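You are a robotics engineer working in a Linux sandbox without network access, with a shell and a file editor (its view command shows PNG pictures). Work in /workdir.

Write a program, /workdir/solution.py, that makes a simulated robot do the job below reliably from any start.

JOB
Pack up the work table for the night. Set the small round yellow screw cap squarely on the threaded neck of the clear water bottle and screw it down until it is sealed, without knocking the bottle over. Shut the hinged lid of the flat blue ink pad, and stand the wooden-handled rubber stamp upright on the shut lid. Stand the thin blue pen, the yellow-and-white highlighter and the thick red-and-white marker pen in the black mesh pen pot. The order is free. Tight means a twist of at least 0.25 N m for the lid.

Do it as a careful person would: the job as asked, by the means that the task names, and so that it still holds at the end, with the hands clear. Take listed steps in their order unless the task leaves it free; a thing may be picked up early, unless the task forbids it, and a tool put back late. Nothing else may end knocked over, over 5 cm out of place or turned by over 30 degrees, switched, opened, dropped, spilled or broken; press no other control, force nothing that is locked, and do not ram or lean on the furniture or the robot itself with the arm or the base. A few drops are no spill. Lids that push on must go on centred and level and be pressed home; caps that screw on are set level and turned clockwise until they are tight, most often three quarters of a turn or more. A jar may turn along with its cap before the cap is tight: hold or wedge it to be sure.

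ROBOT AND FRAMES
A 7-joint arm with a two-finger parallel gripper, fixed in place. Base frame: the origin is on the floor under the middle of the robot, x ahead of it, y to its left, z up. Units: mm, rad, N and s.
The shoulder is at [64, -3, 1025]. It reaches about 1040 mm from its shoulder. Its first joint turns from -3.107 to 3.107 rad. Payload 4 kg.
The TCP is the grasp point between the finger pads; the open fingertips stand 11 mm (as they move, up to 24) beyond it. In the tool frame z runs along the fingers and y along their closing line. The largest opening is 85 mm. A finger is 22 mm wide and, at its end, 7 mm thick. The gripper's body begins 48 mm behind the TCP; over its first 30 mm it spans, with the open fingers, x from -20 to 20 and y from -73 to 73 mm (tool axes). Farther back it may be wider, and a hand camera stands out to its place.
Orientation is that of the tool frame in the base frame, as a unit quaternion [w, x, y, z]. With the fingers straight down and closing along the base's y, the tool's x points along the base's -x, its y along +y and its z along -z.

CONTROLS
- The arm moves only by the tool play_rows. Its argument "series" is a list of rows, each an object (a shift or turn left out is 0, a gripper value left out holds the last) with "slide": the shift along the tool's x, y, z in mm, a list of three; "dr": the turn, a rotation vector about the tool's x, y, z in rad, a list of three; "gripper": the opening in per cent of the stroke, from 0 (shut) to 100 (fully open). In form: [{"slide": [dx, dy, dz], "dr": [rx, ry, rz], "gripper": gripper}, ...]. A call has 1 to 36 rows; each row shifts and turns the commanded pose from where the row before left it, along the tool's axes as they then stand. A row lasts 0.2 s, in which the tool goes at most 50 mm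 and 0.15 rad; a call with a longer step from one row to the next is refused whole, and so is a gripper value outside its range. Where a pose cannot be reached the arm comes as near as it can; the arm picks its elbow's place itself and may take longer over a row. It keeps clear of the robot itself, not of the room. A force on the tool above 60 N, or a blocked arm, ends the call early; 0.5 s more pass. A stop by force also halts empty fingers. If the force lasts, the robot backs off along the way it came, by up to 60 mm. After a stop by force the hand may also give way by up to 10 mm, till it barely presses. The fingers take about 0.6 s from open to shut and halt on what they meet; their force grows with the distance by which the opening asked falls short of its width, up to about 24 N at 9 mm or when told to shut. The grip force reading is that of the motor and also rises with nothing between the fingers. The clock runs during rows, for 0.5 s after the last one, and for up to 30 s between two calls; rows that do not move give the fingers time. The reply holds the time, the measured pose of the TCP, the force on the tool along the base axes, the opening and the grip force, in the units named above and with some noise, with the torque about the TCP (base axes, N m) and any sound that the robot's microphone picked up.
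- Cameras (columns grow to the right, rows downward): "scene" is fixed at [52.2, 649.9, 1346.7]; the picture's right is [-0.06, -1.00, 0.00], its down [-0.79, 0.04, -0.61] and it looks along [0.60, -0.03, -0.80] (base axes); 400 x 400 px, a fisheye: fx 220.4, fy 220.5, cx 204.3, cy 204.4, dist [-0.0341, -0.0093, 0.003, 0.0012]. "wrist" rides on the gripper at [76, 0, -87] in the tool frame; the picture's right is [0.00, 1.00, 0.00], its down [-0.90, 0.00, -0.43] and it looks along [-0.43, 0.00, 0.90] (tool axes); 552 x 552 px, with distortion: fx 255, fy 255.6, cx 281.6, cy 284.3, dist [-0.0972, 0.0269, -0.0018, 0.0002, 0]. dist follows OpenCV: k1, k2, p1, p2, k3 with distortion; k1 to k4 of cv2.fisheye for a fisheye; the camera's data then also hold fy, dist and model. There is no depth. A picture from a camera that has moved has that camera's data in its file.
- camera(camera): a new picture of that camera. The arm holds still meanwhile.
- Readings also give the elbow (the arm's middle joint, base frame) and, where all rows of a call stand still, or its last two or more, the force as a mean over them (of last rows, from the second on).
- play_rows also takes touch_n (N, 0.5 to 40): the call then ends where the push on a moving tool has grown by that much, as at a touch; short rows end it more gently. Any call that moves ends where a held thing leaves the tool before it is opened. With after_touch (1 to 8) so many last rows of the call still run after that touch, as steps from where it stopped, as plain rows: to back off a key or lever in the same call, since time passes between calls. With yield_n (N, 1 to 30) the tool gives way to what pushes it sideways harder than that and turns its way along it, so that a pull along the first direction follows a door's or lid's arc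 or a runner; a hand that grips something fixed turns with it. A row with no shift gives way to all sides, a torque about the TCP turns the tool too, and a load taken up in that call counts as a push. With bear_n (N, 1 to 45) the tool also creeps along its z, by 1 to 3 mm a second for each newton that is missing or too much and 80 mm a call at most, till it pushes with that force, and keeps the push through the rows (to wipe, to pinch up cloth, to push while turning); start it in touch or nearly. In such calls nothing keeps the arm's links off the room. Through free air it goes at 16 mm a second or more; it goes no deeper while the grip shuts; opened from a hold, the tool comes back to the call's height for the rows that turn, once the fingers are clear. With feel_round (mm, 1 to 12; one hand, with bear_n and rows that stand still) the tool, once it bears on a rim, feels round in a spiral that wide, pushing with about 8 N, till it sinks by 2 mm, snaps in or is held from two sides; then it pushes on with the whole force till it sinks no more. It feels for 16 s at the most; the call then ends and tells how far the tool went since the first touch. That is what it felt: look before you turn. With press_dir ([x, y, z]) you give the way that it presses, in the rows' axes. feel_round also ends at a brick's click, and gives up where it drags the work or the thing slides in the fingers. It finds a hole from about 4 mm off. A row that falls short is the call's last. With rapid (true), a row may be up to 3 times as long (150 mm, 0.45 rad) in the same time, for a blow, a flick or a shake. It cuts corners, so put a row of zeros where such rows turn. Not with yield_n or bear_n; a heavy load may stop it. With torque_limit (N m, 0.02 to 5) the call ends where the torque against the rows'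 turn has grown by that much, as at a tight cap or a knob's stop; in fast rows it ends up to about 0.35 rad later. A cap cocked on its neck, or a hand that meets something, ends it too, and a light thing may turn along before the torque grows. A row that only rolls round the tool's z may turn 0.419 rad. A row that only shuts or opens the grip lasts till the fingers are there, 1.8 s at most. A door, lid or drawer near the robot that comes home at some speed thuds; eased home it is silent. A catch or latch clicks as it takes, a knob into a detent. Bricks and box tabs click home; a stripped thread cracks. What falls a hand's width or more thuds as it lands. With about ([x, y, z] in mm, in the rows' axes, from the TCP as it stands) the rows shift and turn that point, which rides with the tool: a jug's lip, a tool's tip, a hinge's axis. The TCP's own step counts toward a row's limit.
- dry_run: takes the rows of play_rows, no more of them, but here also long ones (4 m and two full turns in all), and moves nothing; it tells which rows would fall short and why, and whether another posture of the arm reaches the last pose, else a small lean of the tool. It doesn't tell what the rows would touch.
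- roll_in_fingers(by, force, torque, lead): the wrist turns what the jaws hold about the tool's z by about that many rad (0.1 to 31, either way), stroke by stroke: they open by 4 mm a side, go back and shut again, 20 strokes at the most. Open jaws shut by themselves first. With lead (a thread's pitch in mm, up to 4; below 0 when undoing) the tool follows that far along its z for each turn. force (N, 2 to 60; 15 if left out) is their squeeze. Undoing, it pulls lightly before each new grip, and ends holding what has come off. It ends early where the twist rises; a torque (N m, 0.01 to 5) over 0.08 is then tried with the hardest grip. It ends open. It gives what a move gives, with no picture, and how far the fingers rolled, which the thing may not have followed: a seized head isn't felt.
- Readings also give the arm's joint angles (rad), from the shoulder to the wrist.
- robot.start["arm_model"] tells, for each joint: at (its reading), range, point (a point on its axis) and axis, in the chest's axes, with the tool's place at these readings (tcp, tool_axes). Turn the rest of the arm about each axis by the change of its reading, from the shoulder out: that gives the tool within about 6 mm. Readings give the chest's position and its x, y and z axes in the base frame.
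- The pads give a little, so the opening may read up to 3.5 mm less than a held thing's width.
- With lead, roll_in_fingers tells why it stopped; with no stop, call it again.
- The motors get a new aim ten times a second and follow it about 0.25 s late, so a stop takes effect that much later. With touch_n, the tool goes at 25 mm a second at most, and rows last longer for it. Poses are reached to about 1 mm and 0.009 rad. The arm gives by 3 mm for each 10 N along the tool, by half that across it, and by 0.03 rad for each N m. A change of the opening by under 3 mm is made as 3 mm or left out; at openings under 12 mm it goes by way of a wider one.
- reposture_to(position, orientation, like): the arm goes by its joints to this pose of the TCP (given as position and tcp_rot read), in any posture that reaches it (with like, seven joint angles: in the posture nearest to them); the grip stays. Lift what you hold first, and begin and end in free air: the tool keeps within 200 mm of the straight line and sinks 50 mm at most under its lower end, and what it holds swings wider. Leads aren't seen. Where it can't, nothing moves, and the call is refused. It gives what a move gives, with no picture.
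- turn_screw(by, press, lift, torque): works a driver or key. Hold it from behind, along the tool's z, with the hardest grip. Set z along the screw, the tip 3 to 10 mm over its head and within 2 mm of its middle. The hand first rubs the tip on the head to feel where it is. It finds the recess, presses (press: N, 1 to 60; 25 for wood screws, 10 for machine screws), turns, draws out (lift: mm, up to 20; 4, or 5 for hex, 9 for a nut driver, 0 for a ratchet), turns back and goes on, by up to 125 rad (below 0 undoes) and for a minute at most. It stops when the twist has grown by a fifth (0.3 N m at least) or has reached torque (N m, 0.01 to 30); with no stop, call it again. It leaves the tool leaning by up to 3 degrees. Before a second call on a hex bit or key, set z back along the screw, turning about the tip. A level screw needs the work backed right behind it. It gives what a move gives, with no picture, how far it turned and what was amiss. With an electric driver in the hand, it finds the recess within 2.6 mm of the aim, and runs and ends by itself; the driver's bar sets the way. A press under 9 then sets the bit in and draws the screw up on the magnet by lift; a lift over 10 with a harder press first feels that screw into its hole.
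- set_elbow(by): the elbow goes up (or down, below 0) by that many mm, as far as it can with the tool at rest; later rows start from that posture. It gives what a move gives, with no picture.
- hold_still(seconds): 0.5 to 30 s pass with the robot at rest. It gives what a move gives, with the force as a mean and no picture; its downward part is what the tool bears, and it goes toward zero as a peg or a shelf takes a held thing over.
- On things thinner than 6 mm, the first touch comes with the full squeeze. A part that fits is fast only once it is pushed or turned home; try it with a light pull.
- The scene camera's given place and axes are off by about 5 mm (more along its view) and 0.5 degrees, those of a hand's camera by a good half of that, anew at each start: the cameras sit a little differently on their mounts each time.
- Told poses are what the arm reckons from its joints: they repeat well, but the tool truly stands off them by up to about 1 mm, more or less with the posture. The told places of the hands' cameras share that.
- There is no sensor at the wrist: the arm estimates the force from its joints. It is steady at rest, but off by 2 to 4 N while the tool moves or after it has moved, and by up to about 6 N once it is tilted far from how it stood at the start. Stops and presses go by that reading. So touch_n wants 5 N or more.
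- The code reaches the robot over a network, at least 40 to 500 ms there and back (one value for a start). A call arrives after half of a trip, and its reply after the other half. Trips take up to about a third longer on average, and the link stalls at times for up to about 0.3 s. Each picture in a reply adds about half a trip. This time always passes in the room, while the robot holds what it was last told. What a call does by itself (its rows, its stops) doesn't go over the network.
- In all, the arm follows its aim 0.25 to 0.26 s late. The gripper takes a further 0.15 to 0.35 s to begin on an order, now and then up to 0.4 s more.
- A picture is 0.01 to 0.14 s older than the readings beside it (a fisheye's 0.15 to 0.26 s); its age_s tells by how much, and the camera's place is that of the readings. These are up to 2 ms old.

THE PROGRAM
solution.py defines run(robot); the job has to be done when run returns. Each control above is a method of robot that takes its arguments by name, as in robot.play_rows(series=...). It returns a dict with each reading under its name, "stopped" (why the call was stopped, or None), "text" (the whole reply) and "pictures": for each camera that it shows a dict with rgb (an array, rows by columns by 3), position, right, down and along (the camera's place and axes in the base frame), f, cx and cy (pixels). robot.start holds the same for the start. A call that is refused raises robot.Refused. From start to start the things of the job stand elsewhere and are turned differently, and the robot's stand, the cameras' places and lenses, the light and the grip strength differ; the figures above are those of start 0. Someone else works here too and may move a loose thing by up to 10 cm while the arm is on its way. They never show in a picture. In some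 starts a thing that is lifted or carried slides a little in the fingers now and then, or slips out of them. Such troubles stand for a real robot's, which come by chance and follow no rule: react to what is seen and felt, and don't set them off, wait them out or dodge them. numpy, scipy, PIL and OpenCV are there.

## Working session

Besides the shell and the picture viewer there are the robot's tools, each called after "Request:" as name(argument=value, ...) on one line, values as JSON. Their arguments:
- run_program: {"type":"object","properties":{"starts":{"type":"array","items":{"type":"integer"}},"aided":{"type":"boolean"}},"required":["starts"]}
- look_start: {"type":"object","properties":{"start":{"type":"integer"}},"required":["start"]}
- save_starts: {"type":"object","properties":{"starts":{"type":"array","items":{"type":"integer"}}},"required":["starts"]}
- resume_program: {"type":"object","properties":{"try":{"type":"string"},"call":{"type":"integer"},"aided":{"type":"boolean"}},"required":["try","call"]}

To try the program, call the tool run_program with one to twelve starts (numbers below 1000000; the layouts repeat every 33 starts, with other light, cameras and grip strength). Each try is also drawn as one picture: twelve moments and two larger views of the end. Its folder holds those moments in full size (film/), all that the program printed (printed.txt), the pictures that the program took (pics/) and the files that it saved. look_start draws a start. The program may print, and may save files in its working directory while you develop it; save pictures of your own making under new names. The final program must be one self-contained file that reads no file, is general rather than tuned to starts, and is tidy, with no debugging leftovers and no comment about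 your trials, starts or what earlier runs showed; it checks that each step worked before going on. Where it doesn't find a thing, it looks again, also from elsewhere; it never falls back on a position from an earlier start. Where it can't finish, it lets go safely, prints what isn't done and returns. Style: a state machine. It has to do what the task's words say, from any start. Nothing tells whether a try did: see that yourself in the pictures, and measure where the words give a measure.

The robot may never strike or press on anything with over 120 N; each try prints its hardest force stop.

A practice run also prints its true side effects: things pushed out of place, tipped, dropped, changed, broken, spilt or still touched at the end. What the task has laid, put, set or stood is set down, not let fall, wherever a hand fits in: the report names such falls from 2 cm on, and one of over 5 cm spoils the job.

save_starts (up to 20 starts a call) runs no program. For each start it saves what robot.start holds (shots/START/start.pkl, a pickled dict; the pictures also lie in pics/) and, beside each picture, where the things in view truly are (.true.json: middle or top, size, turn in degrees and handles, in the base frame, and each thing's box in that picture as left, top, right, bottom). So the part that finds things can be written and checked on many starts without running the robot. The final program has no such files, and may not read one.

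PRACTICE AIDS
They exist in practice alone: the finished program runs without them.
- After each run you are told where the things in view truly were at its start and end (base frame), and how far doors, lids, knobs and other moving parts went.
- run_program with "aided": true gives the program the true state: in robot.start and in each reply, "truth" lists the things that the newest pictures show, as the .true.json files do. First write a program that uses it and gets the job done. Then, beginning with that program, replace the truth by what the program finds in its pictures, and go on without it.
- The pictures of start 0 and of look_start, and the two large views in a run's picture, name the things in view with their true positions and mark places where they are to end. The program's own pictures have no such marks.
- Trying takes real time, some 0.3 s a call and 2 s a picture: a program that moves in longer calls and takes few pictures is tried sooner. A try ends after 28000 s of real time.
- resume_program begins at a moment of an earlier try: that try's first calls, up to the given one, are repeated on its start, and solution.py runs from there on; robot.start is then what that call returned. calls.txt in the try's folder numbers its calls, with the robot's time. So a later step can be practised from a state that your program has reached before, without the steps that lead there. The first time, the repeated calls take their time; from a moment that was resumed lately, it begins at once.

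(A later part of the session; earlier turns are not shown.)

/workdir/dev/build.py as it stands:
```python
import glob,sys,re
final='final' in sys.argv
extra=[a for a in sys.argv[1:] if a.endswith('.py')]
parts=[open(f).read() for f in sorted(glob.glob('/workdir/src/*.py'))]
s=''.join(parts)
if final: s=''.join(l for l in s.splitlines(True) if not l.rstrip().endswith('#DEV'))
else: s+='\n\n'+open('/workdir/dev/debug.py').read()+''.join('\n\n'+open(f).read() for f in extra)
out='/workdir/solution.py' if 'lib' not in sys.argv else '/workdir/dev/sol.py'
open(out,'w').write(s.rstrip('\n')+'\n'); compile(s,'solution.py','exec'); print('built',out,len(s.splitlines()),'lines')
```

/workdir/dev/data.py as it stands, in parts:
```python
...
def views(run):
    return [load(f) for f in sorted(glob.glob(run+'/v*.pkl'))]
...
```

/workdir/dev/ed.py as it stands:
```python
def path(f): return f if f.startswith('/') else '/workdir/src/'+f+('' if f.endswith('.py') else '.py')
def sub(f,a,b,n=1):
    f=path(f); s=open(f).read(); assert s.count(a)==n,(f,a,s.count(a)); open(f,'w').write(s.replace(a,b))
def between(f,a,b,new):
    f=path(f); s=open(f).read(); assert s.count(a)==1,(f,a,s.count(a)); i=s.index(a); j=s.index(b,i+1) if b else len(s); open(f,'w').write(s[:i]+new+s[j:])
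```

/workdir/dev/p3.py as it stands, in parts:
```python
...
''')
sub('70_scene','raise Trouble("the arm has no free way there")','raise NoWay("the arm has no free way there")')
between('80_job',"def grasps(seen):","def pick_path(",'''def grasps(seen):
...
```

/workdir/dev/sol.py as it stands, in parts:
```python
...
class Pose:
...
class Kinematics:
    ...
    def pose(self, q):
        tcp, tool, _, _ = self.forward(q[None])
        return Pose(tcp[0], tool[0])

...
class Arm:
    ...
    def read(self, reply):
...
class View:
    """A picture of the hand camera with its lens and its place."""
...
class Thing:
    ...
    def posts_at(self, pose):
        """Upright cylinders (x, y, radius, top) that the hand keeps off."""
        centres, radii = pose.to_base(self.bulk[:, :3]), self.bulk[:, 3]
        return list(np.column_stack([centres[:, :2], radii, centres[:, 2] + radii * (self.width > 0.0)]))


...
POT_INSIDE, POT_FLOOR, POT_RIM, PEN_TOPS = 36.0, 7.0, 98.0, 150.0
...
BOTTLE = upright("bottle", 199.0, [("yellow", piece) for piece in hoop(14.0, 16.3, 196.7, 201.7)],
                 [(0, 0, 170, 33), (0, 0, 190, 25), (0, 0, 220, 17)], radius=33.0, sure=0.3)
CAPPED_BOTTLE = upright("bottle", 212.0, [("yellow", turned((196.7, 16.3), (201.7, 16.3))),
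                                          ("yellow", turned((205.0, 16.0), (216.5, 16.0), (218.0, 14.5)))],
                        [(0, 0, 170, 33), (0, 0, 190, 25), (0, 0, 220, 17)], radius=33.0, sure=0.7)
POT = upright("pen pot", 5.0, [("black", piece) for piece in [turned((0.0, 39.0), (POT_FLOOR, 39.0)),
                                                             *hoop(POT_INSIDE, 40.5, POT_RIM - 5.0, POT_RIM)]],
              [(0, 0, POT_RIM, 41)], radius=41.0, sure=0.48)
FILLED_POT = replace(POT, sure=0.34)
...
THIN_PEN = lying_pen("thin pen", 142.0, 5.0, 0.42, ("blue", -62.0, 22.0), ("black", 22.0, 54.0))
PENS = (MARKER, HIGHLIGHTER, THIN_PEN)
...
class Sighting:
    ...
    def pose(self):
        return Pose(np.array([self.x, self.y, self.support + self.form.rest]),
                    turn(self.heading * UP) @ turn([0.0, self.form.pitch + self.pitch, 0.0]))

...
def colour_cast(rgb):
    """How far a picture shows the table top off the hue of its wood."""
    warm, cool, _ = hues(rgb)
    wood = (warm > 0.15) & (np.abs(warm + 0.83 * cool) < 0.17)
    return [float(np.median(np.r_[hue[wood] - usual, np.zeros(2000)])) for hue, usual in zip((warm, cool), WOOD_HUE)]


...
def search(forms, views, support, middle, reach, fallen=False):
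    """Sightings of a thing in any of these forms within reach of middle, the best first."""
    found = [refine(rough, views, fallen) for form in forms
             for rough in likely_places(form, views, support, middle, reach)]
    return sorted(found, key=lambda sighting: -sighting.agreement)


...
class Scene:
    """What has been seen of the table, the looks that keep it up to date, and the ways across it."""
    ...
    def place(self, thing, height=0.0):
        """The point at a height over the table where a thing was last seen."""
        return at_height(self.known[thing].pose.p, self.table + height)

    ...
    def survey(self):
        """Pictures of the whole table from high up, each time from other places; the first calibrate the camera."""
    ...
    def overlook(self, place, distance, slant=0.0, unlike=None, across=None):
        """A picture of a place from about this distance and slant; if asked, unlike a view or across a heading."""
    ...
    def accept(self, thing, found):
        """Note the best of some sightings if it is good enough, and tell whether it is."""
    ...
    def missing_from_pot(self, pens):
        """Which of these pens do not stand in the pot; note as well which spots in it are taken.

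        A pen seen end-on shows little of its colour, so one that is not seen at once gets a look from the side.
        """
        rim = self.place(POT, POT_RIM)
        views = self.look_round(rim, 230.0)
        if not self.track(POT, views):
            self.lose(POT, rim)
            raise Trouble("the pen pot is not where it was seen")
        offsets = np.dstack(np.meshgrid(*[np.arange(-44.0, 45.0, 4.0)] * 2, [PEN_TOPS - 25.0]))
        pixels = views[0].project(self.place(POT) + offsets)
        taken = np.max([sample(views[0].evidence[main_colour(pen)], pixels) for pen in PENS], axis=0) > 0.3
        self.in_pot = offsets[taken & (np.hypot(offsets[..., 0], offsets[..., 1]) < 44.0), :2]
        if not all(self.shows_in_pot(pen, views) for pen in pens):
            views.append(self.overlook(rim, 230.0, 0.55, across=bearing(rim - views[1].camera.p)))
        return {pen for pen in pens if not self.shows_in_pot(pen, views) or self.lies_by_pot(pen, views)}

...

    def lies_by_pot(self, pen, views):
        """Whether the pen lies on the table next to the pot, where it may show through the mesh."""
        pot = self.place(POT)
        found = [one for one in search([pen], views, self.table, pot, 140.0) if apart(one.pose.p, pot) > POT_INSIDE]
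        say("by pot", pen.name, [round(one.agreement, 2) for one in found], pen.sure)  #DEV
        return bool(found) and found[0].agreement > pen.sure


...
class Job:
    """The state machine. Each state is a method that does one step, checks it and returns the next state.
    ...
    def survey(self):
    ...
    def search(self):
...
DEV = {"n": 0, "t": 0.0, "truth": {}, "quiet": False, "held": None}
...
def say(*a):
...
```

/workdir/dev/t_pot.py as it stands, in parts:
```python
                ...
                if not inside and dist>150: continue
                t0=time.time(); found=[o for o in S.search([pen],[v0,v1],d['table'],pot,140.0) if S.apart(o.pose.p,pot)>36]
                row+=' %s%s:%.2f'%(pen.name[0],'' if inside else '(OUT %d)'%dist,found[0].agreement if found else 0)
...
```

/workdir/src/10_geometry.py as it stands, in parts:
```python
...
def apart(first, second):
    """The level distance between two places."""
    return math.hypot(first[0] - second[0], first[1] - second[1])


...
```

```bash
cd /workdir && python3 - <<'EOF'
s=open('dev/t_pot.py').read()
s=s.replace("S.search([pen],[v0,v1],d['table'],pot,140.0) if S.apart(o.pose.p,pot)>36]","S.search([pen],[v0],d['table'],pot,140.0) if min(S.apart(np.array(p),pot) for p in pen.posts_at(o.pose))>36]")
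open('dev/t_pot.py','w').write(s)
EOF
(python3 dev/t_pot.py 060 > /tmp/a.txt 2>&1 &  python3 dev/t_pot.py 047 > /tmp/b.txt 2>&1; wait); cat /tmp/a.txt /tmp/b.txt; grep -n "def apart" -A4 src/10_geometry.py
```

```text
060_start208  m:0.00| m:0.00 h:0.00| m:0.00 h:0.00 t:0.00| m:-0.06 h:0.20 t:0.00 0.2s
060_start210  m:-0.14| m:-0.09 h:0.13| m:-0.08 h:0.12 t:-0.15 0.3s
060_start216  m:0.00| m:0.00 h:0.00| m:0.00 h:0.00 t:0.00| m:0.00 h:0.03 t:0.00 0.2s
060_start221  m:-0.11| m:-0.10 h:0.03| m:-0.11 h:0.05 t:0.00| m:-0.11 h:-0.04 t:-0.12 0.2s
060_start222  m:-0.36| m:-0.34 h:-0.26| m:-0.34 h:-0.29 t:0.00| m:-0.35 h:-0.09 t:0.00 0.2s
060_start225  m:0.00| m:0.00 h:0.00| m:0.00 h:0.00 t:0.00| m:0.00 h:0.00 t:0.00 0.3s
060_start226  m:0.00| m:0.00 h:0.00| m:-0.05 h:0.00 t:0.00| m:-0.13 h:0.00 t:0.00 0.3s
060_start234  m:0.00| m:0.00 h:0.00| m:0.00 h:0.00 t:-0.23| m:0.00 h:0.00 t:0.00 0.2s
060_start241  m:0.00| m:0.00 h:0.00| m:0.00 h:0.00 t:-0.18| m:-0.08 h:0.23 t:0.00 0.2s
060_start243  m:-0.12| m:-0.08 h:0.17| m:0.41 h:0.17 t:0.00| m:-0.07 h:0.20 t:0.00 0.2s
060_start247  m:-0.33| m:-0.34 h:-0.26| m:-0.32 h:-0.14 t:0.00| m:-0.25 h:-0.24 t:0.00 0.3s
060_start258  m:0.00| m:0.00 h:0.00| m:0.00 h:0.00 t:0.00| m:0.00 h:0.00 t:0.00 0.2s
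047_start14  m:0.00| m:0.00 h:0.03| m:0.00 h:0.04 t:0.00| m:0.00 h:0.04 t:0.00 0.3s
047_start15  m:-0.22 t(OUT 119):0.77| m:-0.27 h:-0.09 t(OUT 119):0.77| m:-0.26 h:-0.11 t:0.00| m:-0.22 h:-0.18 t:0.00 0.2s
047_start17  m:0.00| m:0.00 h:-0.07| m:0.00 h:0.02 t:-0.19| m:0.00 h:0.03 t:0.00 0.3s
047_start18  m:0.00| m:0.00 h:0.00| m:0.00 h:0.00 t:0.00| m:0.00 h:0.06 t:0.00 0.2s
047_start20  m:0.00| m:0.00 h:-0.00| m:0.00 h:-0.00 t:0.00| m:0.00 h:-0.00 t:0.00 0.3s
047_start21  m:0.00| m:0.00 h:-0.13| m:0.00 h:0.00 t:0.00| m:0.00 h:0.00 t:0.00 0.2s
047_start22  m:-0.39| m:-0.00 h:-0.38| m:-0.03 h:-0.36 t:0.00| m:-0.07 h:-0.31 t:0.00 0.2s
047_start24  m:-0.38| m:-0.35 h:-0.16| m:-0.34 h:-0.11 t:0.00| m:-0.08 h:-0.37 t:0.00 0.2s
047_start25  m:-0.04| m:0.00 h:0.00| m:-0.11 h:-0.18 t:0.00| m:-0.15 h:0.11 t:0.00 0.3s
047_start27  m:0.00| m:0.00 h:0.00| m:0.00 h:0.00 t:0.00| m:0.00 h:0.00 t:0.00 0.3s
047_start30  m:-0.25| m:-0.24 h:-0.25| m:-0.24 h:-0.24 t:0.00| m:-0.32 h:-0.26 t:0.00 0.3s
047_start32  m:-0.09| m:0.00 h:-0.03| m:0.00 h:0.09 t:-0.10| m:0.13 h:0.00 t:0.00 0.3s
21:def apart(first, second):
22-    """The level distance between two places."""
23-    return math.hypot(first[0] - second[0], first[1] - second[1])
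24-
25-
```

```bash
cd /workdir && python3 - <<'EOF'
import sys; sys.path.insert(0,'dev')
from ed import *
between('70_scene','    def lies_by_pot(self, pen, views):',None,'''    def lies_by_pot(self, pen, above):
        """Whether a view from above shows the pen lying next to the pot, where it may show through the mesh."""
        pot = self.place(POT)
        say("by pot", pen.name, [round(one.agreement, 2) for one in search([pen], [above], self.table, pot, 140.0)])  #DEV
        return any(one.agreement > 0.55 and min(apart(post, pot) for post in pen.posts_at(one.pose)) > POT_INSIDE
                   for one in search([pen], [above], self.table, pot, 140.0))


''')
sub('70_scene','self.lies_by_pot(pen, views)}','self.lies_by_pot(pen, views[0])}')
EOF
python3 dev/build.py lib; grep -n "in pot" -B1 runs/060_start243/log.txt | cut -c1-150; cat > dev/t_pot2.py <<'EOF'
import sys,glob,re,pickle,json; sys.path.insert(0,'/workdir/dev')
import numpy as np, cv2, sol as S
S.DEV["quiet"]=True
def load(n,width,cast=None):
    f='/workdir/runs/065_start317/pics/%03d_wrist'%n; j=json.load(open(f+'.json')); j['rgb']=cv2.imread(f+'.png')[...,::-1].copy()
    Rc=np.column_stack([j['right'],j['down'],j['along']]); M=np.column_stack([[0,1,0],[-0.9,0,-0.43],[-0.43,0,0.9]]); R=Rc@np.linalg.inv(M)
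    cast=cast or S.colour_cast(j['rgb'])
    return S.View(j,S.Pose(np.array(j['position'])-R@S.HAND_CAMERA,R),width,cast),cast
cast=load(3,85)[1]; pot=np.array([734,149,780.])
for n in (179,244,364):
    v,_=load(n,20,cast)
    print(n,[(round(o.agreement,2),round(min(S.apart(p,pot) for p in S.THIN_PEN.posts_at(o.pose)))) for o in S.search([S.THIN_PEN],[v],780.,pot,140.0)])
EOF
python3 dev/t_pot2.py; grep -h "find THIN_PEN\|find MARKER\|find HIGHLIGHTER" runs/060_*/log.txt | awk '{split($4,a,"/"); print $3,a[1]}' | sort | awk '{n[$1]++; v[$1,n[$1]]=$2} END{for(k in n) print k,n[k],"min",v[k,1],"p10",v[k,int(n[k]/10)+1],"median",v[k,int(n[k]/2)]}'
```

```text
built /workdir/dev/sol.py 2216 lines
69-[184] find FILLED_POT 0.73/0.00 [714.9,88.6]    err 0.9,0.6 v27 
70:[184] in pot {'marker pen': 940, 'highlighter': 0, 'thin pen': 0} 22
--
91-[237] find FILLED_POT 0.60/0.00 [711.4,85.6]    err 0.4,0.6 v35 
92:[237] in pot {'marker pen': 869, 'highlighter': 1025, 'thin pen': 0} 41
--
113-[288] find FILLED_POT 0.58/0.00 [711.6,85.7]    err 0.6,0.7 v43 
114:[288] in pot {'marker pen': 908, 'highlighter': 1027, 'thin pen': 657} 64
--
184-[656] find FILLED_POT 0.51/0.00 [711.1,86.2]    err 0.1,1.2 v69 
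185:[656] in pot {'marker pen': 1039, 'highlighter': 1156, 'thin pen': 891} 63
179 [(0.74, 74), (-0.01, 7), (-0.26, 14), (-0.26, 23)]
244 [(-0.17, 36), (-0.2, 11), (-0.21, 29), (-0.23, 33)]
364 [(-0.25, 33), (-0.26, 8), (-0.28, 29), (-0.28, 16)]
THIN_PEN 33 min 0.67 p10 0.71 median 0.80
HIGHLIGHTER 27 min 0.79 p10 0.82 median 0.86
MARKER 27 min 0.82 p10 0.83 median 0.87
```

```bash
cd /workdir && cat > dev/e18.py <<'EOF'
def run(robot):
    job = Job(robot); scene = job.scene
    views = scene.survey()
    scene.accept(POT, search([FILLED_POT], views, scene.table, np.array([734.0, 149.0]), 60.0))
    scene.accept(BOTTLE, search([CAPPED_BOTTLE], views, scene.table, np.array([361.0, 89.0]), 60.0))
    scene.planner.front = 370.0
    real = Scene.shows_in_pot
    for forced in (False, True, True):
        Scene.shows_in_pot = (lambda self, pen, views: real(self, pen, views) and len(views) > 2) if forced else real
        say("missing", [pen.name for pen in scene.missing_from_pot(set(PENS))], scene.arm.pose.p, scene.arm.pose.R[:, 2])
        scene.overlook(np.array([600.0, -50.0 if not forced else 400.0, 780.0]), 350.0)
EOF
python3 dev/build.py dev/e18.py
```

```text
built /workdir/solution.py 2229 lines
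```

Request:
resume_program(try="065_start317", call=311, aided=true)

```text
start 317: the program ran to its end; ended at 683 s after 39 calls; force stops 0; side effects: water was pushed out of place; picture: runs/071_start317/film.png
truly, at the start (base frame, mm): water bottle middle [353.0, 96.0, 886.0], turned -156.0 degrees; ink pad lid middle [479.0, 462.0, 822.0], turned to 110.0 degrees (shut 0.0, open 180.0); rubber stamp middle [612.0, 74.0, 817.0], turned -140.0 degrees; ink pad middle [488.0, 515.0, 786.0], turned 170.0 degrees; pen middle [356.0, 180.0, 785.0], turned -171.0 degrees; pen pot middle [734.0, 149.0, 829.0], turned 151.0 degrees; highlighter middle [490.0, -47.0, 788.0], turned 0.0 degrees; marker pen middle [391.0, -101.0, 789.0], turned 0.0 degrees; marker pen cap middle [392.0, -49.0, 789.0], turned 0.0 degrees; highlighter cap middle [491.0, 0.0, 788.0], turned 0.0 degrees
truly, at the end (base frame, mm): water bottle middle [362.0, 73.0, 886.0], turned 27.0 degrees; ink pad lid middle [489.0, 516.0, 794.0], turned to -0.0 degrees (shut 0.0, open 180.0); rubber stamp middle [489.0, 516.0, 833.0], turned -40.0 degrees; ink pad middle [489.0, 516.0, 786.0], turned 170.0 degrees; pen middle [751.0, 335.0, 784.0], turned 49.0 degrees; pen pot middle [728.0, 138.0, 829.0], turned 155.0 degrees; poetry book cover middle [680.0, 466.0, 811.0], turned to -0.0 degrees (shut 0.0, open 180.0); book middle [680.0, 462.0, 795.0], turned -90.0 degrees; lid middle [362.0, 73.0, 990.0], turned 15.0 degrees; book label middle [832.0, 450.0, 780.0], turned -90.0 degrees; sponge middle [875.0, 285.0, 796.0]; paste tub lid middle [915.0, 420.0, 826.0], turned -90.0 degrees; paste tub middle [915.0, 420.0, 804.0], turned -90.0 degrees; pencil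 middle [865.0, 110.0, 784.0], turned -81.0 degrees; left table drawer middle [498.0, 545.0, 657.0], slid to 0.0 (shut 0.0, open 330.0)
truly, parts that move: ink pad lid turns from 0 (shut) to 180 (open) degrees: 110 at the start, -0 to 110 on the way, -0 at the end; poetry book cover turns from 0 (shut) to 180 (open) degrees: -0 at the start, -0 to -0 on the way, -0 at the end; desk fan vanes turns from 0 (shut) to 180 (open) degrees: -0 at the start, -0 to -0 on the way, -0 at the end; left table drawer slides from 0 (shut) to 330 (open) mm: 0 at the start, 0 to 0 on the way, 0 at the end; kitchen scale tare button slides from 0 (shut) to 2 (open) mm: -0 at the start, -0 to -0 on the way, -0 at the end; middle table drawer slides from 0 (shut) to 330 (open) mm: 0 at the start, 0 to 0 on the way, 0 at the end; right table drawer slides from 0 (shut) to 330 (open) mm: 0 at the start, 0 to 0 on the way, 0 at the end; desk fan speed dial turns from 0 (shut) to 120 (open) degrees: 0 at the start, 0 to 0 on the way, 0 at the end
```

```bash
cd /workdir && python3 dev/build.py final && python3 dev/lint.py; awk 'length>120' solution.py; grep -n "DEV\|say(\|note(self" solution.py; grep -v " go " runs/071_start317/log.txt | cut -c1-170
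```

```text
built /workdir/solution.py 2114 lines
undefined set()
unused set()
attrs never read set()
[612] calib 1811 [0.15,0.2,0.12] [-1.82,0.03,-2.35] 779.81
[612] find FILLED_POT 0.60/0.00 [729.6,140.8]    err 1.6,2.8 v6 
[612] find CAPPED_BOTTLE 0.97/0.00 [362.7,73.6]    err 0.7,0.6 v6 
[625] find FILLED_POT 0.61/0.00 [729.4,140.2]    err 1.4,2.2 v8 
[625] in pot thin pen 0 2 34
[635] in pot thin pen 0 3 34
[635] in pot highlighter 2034 3 34
[635] by pot highlighter [0.11, 0.02, -0.11, -0.11]
[635] in pot marker pen 1217 3 34
[635] by pot marker pen [0.09, -0.08, -0.09, -0.14]
[635] missing ['thin pen'] [673.1,42.4,970.1] [0.28,0.49,-0.83]
[647] find FILLED_POT 0.60/0.00 [729.3,139.9]    err 1.3,1.9 v12 
[647] in pot thin pen 0 2 39
[658] in pot thin pen 0 3 39
[658] in pot highlighter 2061 3 39
[658] by pot highlighter [0.06, 0.0, -0.11, -0.11]
[658] in pot marker pen 1294 3 39
[658] by pot marker pen [0.05, -0.08, -0.13, -0.13]
[658] missing ['thin pen'] [672.5,238.8,969.4] [0.28,-0.49,-0.83]
[668] find FILLED_POT 0.61/0.00 [728.9,140.1]    err 0.9,2.1 v16 
[668] in pot thin pen 0 2 35
[678] in pot thin pen 0 3 35
[678] in pot highlighter 2037 3 35
[678] by pot highlighter [0.11, -0.01, -0.1, -0.11]
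[678] in pot marker pen 1208 3 35
[678] by pot marker pen [0.11, -0.08, -0.08, -0.13]
[678] missing ['thin pen'] [672.6,41.2,969.4] [0.28,0.49,-0.82]
```

```bash
cd /workdir && cp solution.py bak/final_072.py && cp -r src bak/src_072; grep -n "#" solution.py | cut -c1-150; wc -l solution.py
```

```text
29:# ---------------------------------------------------------------------------- geometry
119:# ---------------------------------------------------------------------------- the arm
127:JOINT_STIFFNESS = np.array([8.6, 8.6, 11.0, 11.0, 15.0, 15.0, 15.0]) * 1e5   # N mm for each rad
128:HAND_GIVE, HAND_BEND = np.array([0.15, 0.15, 0.3]), 3e-5                    # mm for each N, rad for each N mm
129:GREATEST_LAG = 31.5                                                         # beyond this, an arm at rest is "blocked"
330:# ---------------------------------------------------------------------------- keeping clear
507:# ---------------------------------------------------------------------------- the hand camera
655:# ---------------------------------------------------------------------------- the things
673:    pieces: list        # (colour, convex piece) pairs that pictures are compared with; the main colour comes first
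674:    bulk: np.ndarray    # (x, y, z, radius): balls that cover a loose thing, or else tops of upright cylinders
675:    rest: float         # the height of its origin over what it rests on
676:    radius: float       # half its largest extent
677:    sure: float         # the least agreement with the pictures that counts as finding it
678:    width: float = 0.0  # its width between the fingers, if it is a loose thing
679:    headings: int = 1   # in how many headings it is searched for
680:    pitch: float = 0.0  # how far it is turned from upright
782:# ---------------------------------------------------------------------------- finding things
986:# ---------------------------------------------------------------------------- what the robot knows
988:# Where the camera surveys the table from: x, y, height over the shoulder, heading and tilt.
1137:    # ---- getting about
1171:    # ---- looking
1350:# ---------------------------------------------------------------------------- ways to handle the things
1579:# ---------------------------------------------------------------------------- the job
1630:    # ---- choosing what to do
1766:    # ---- picking up and setting down
1911:    # ---- the ink pad and the stamp
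1965:    # ---- the pens
1987:    # ---- the cap
2114 solution.py
```

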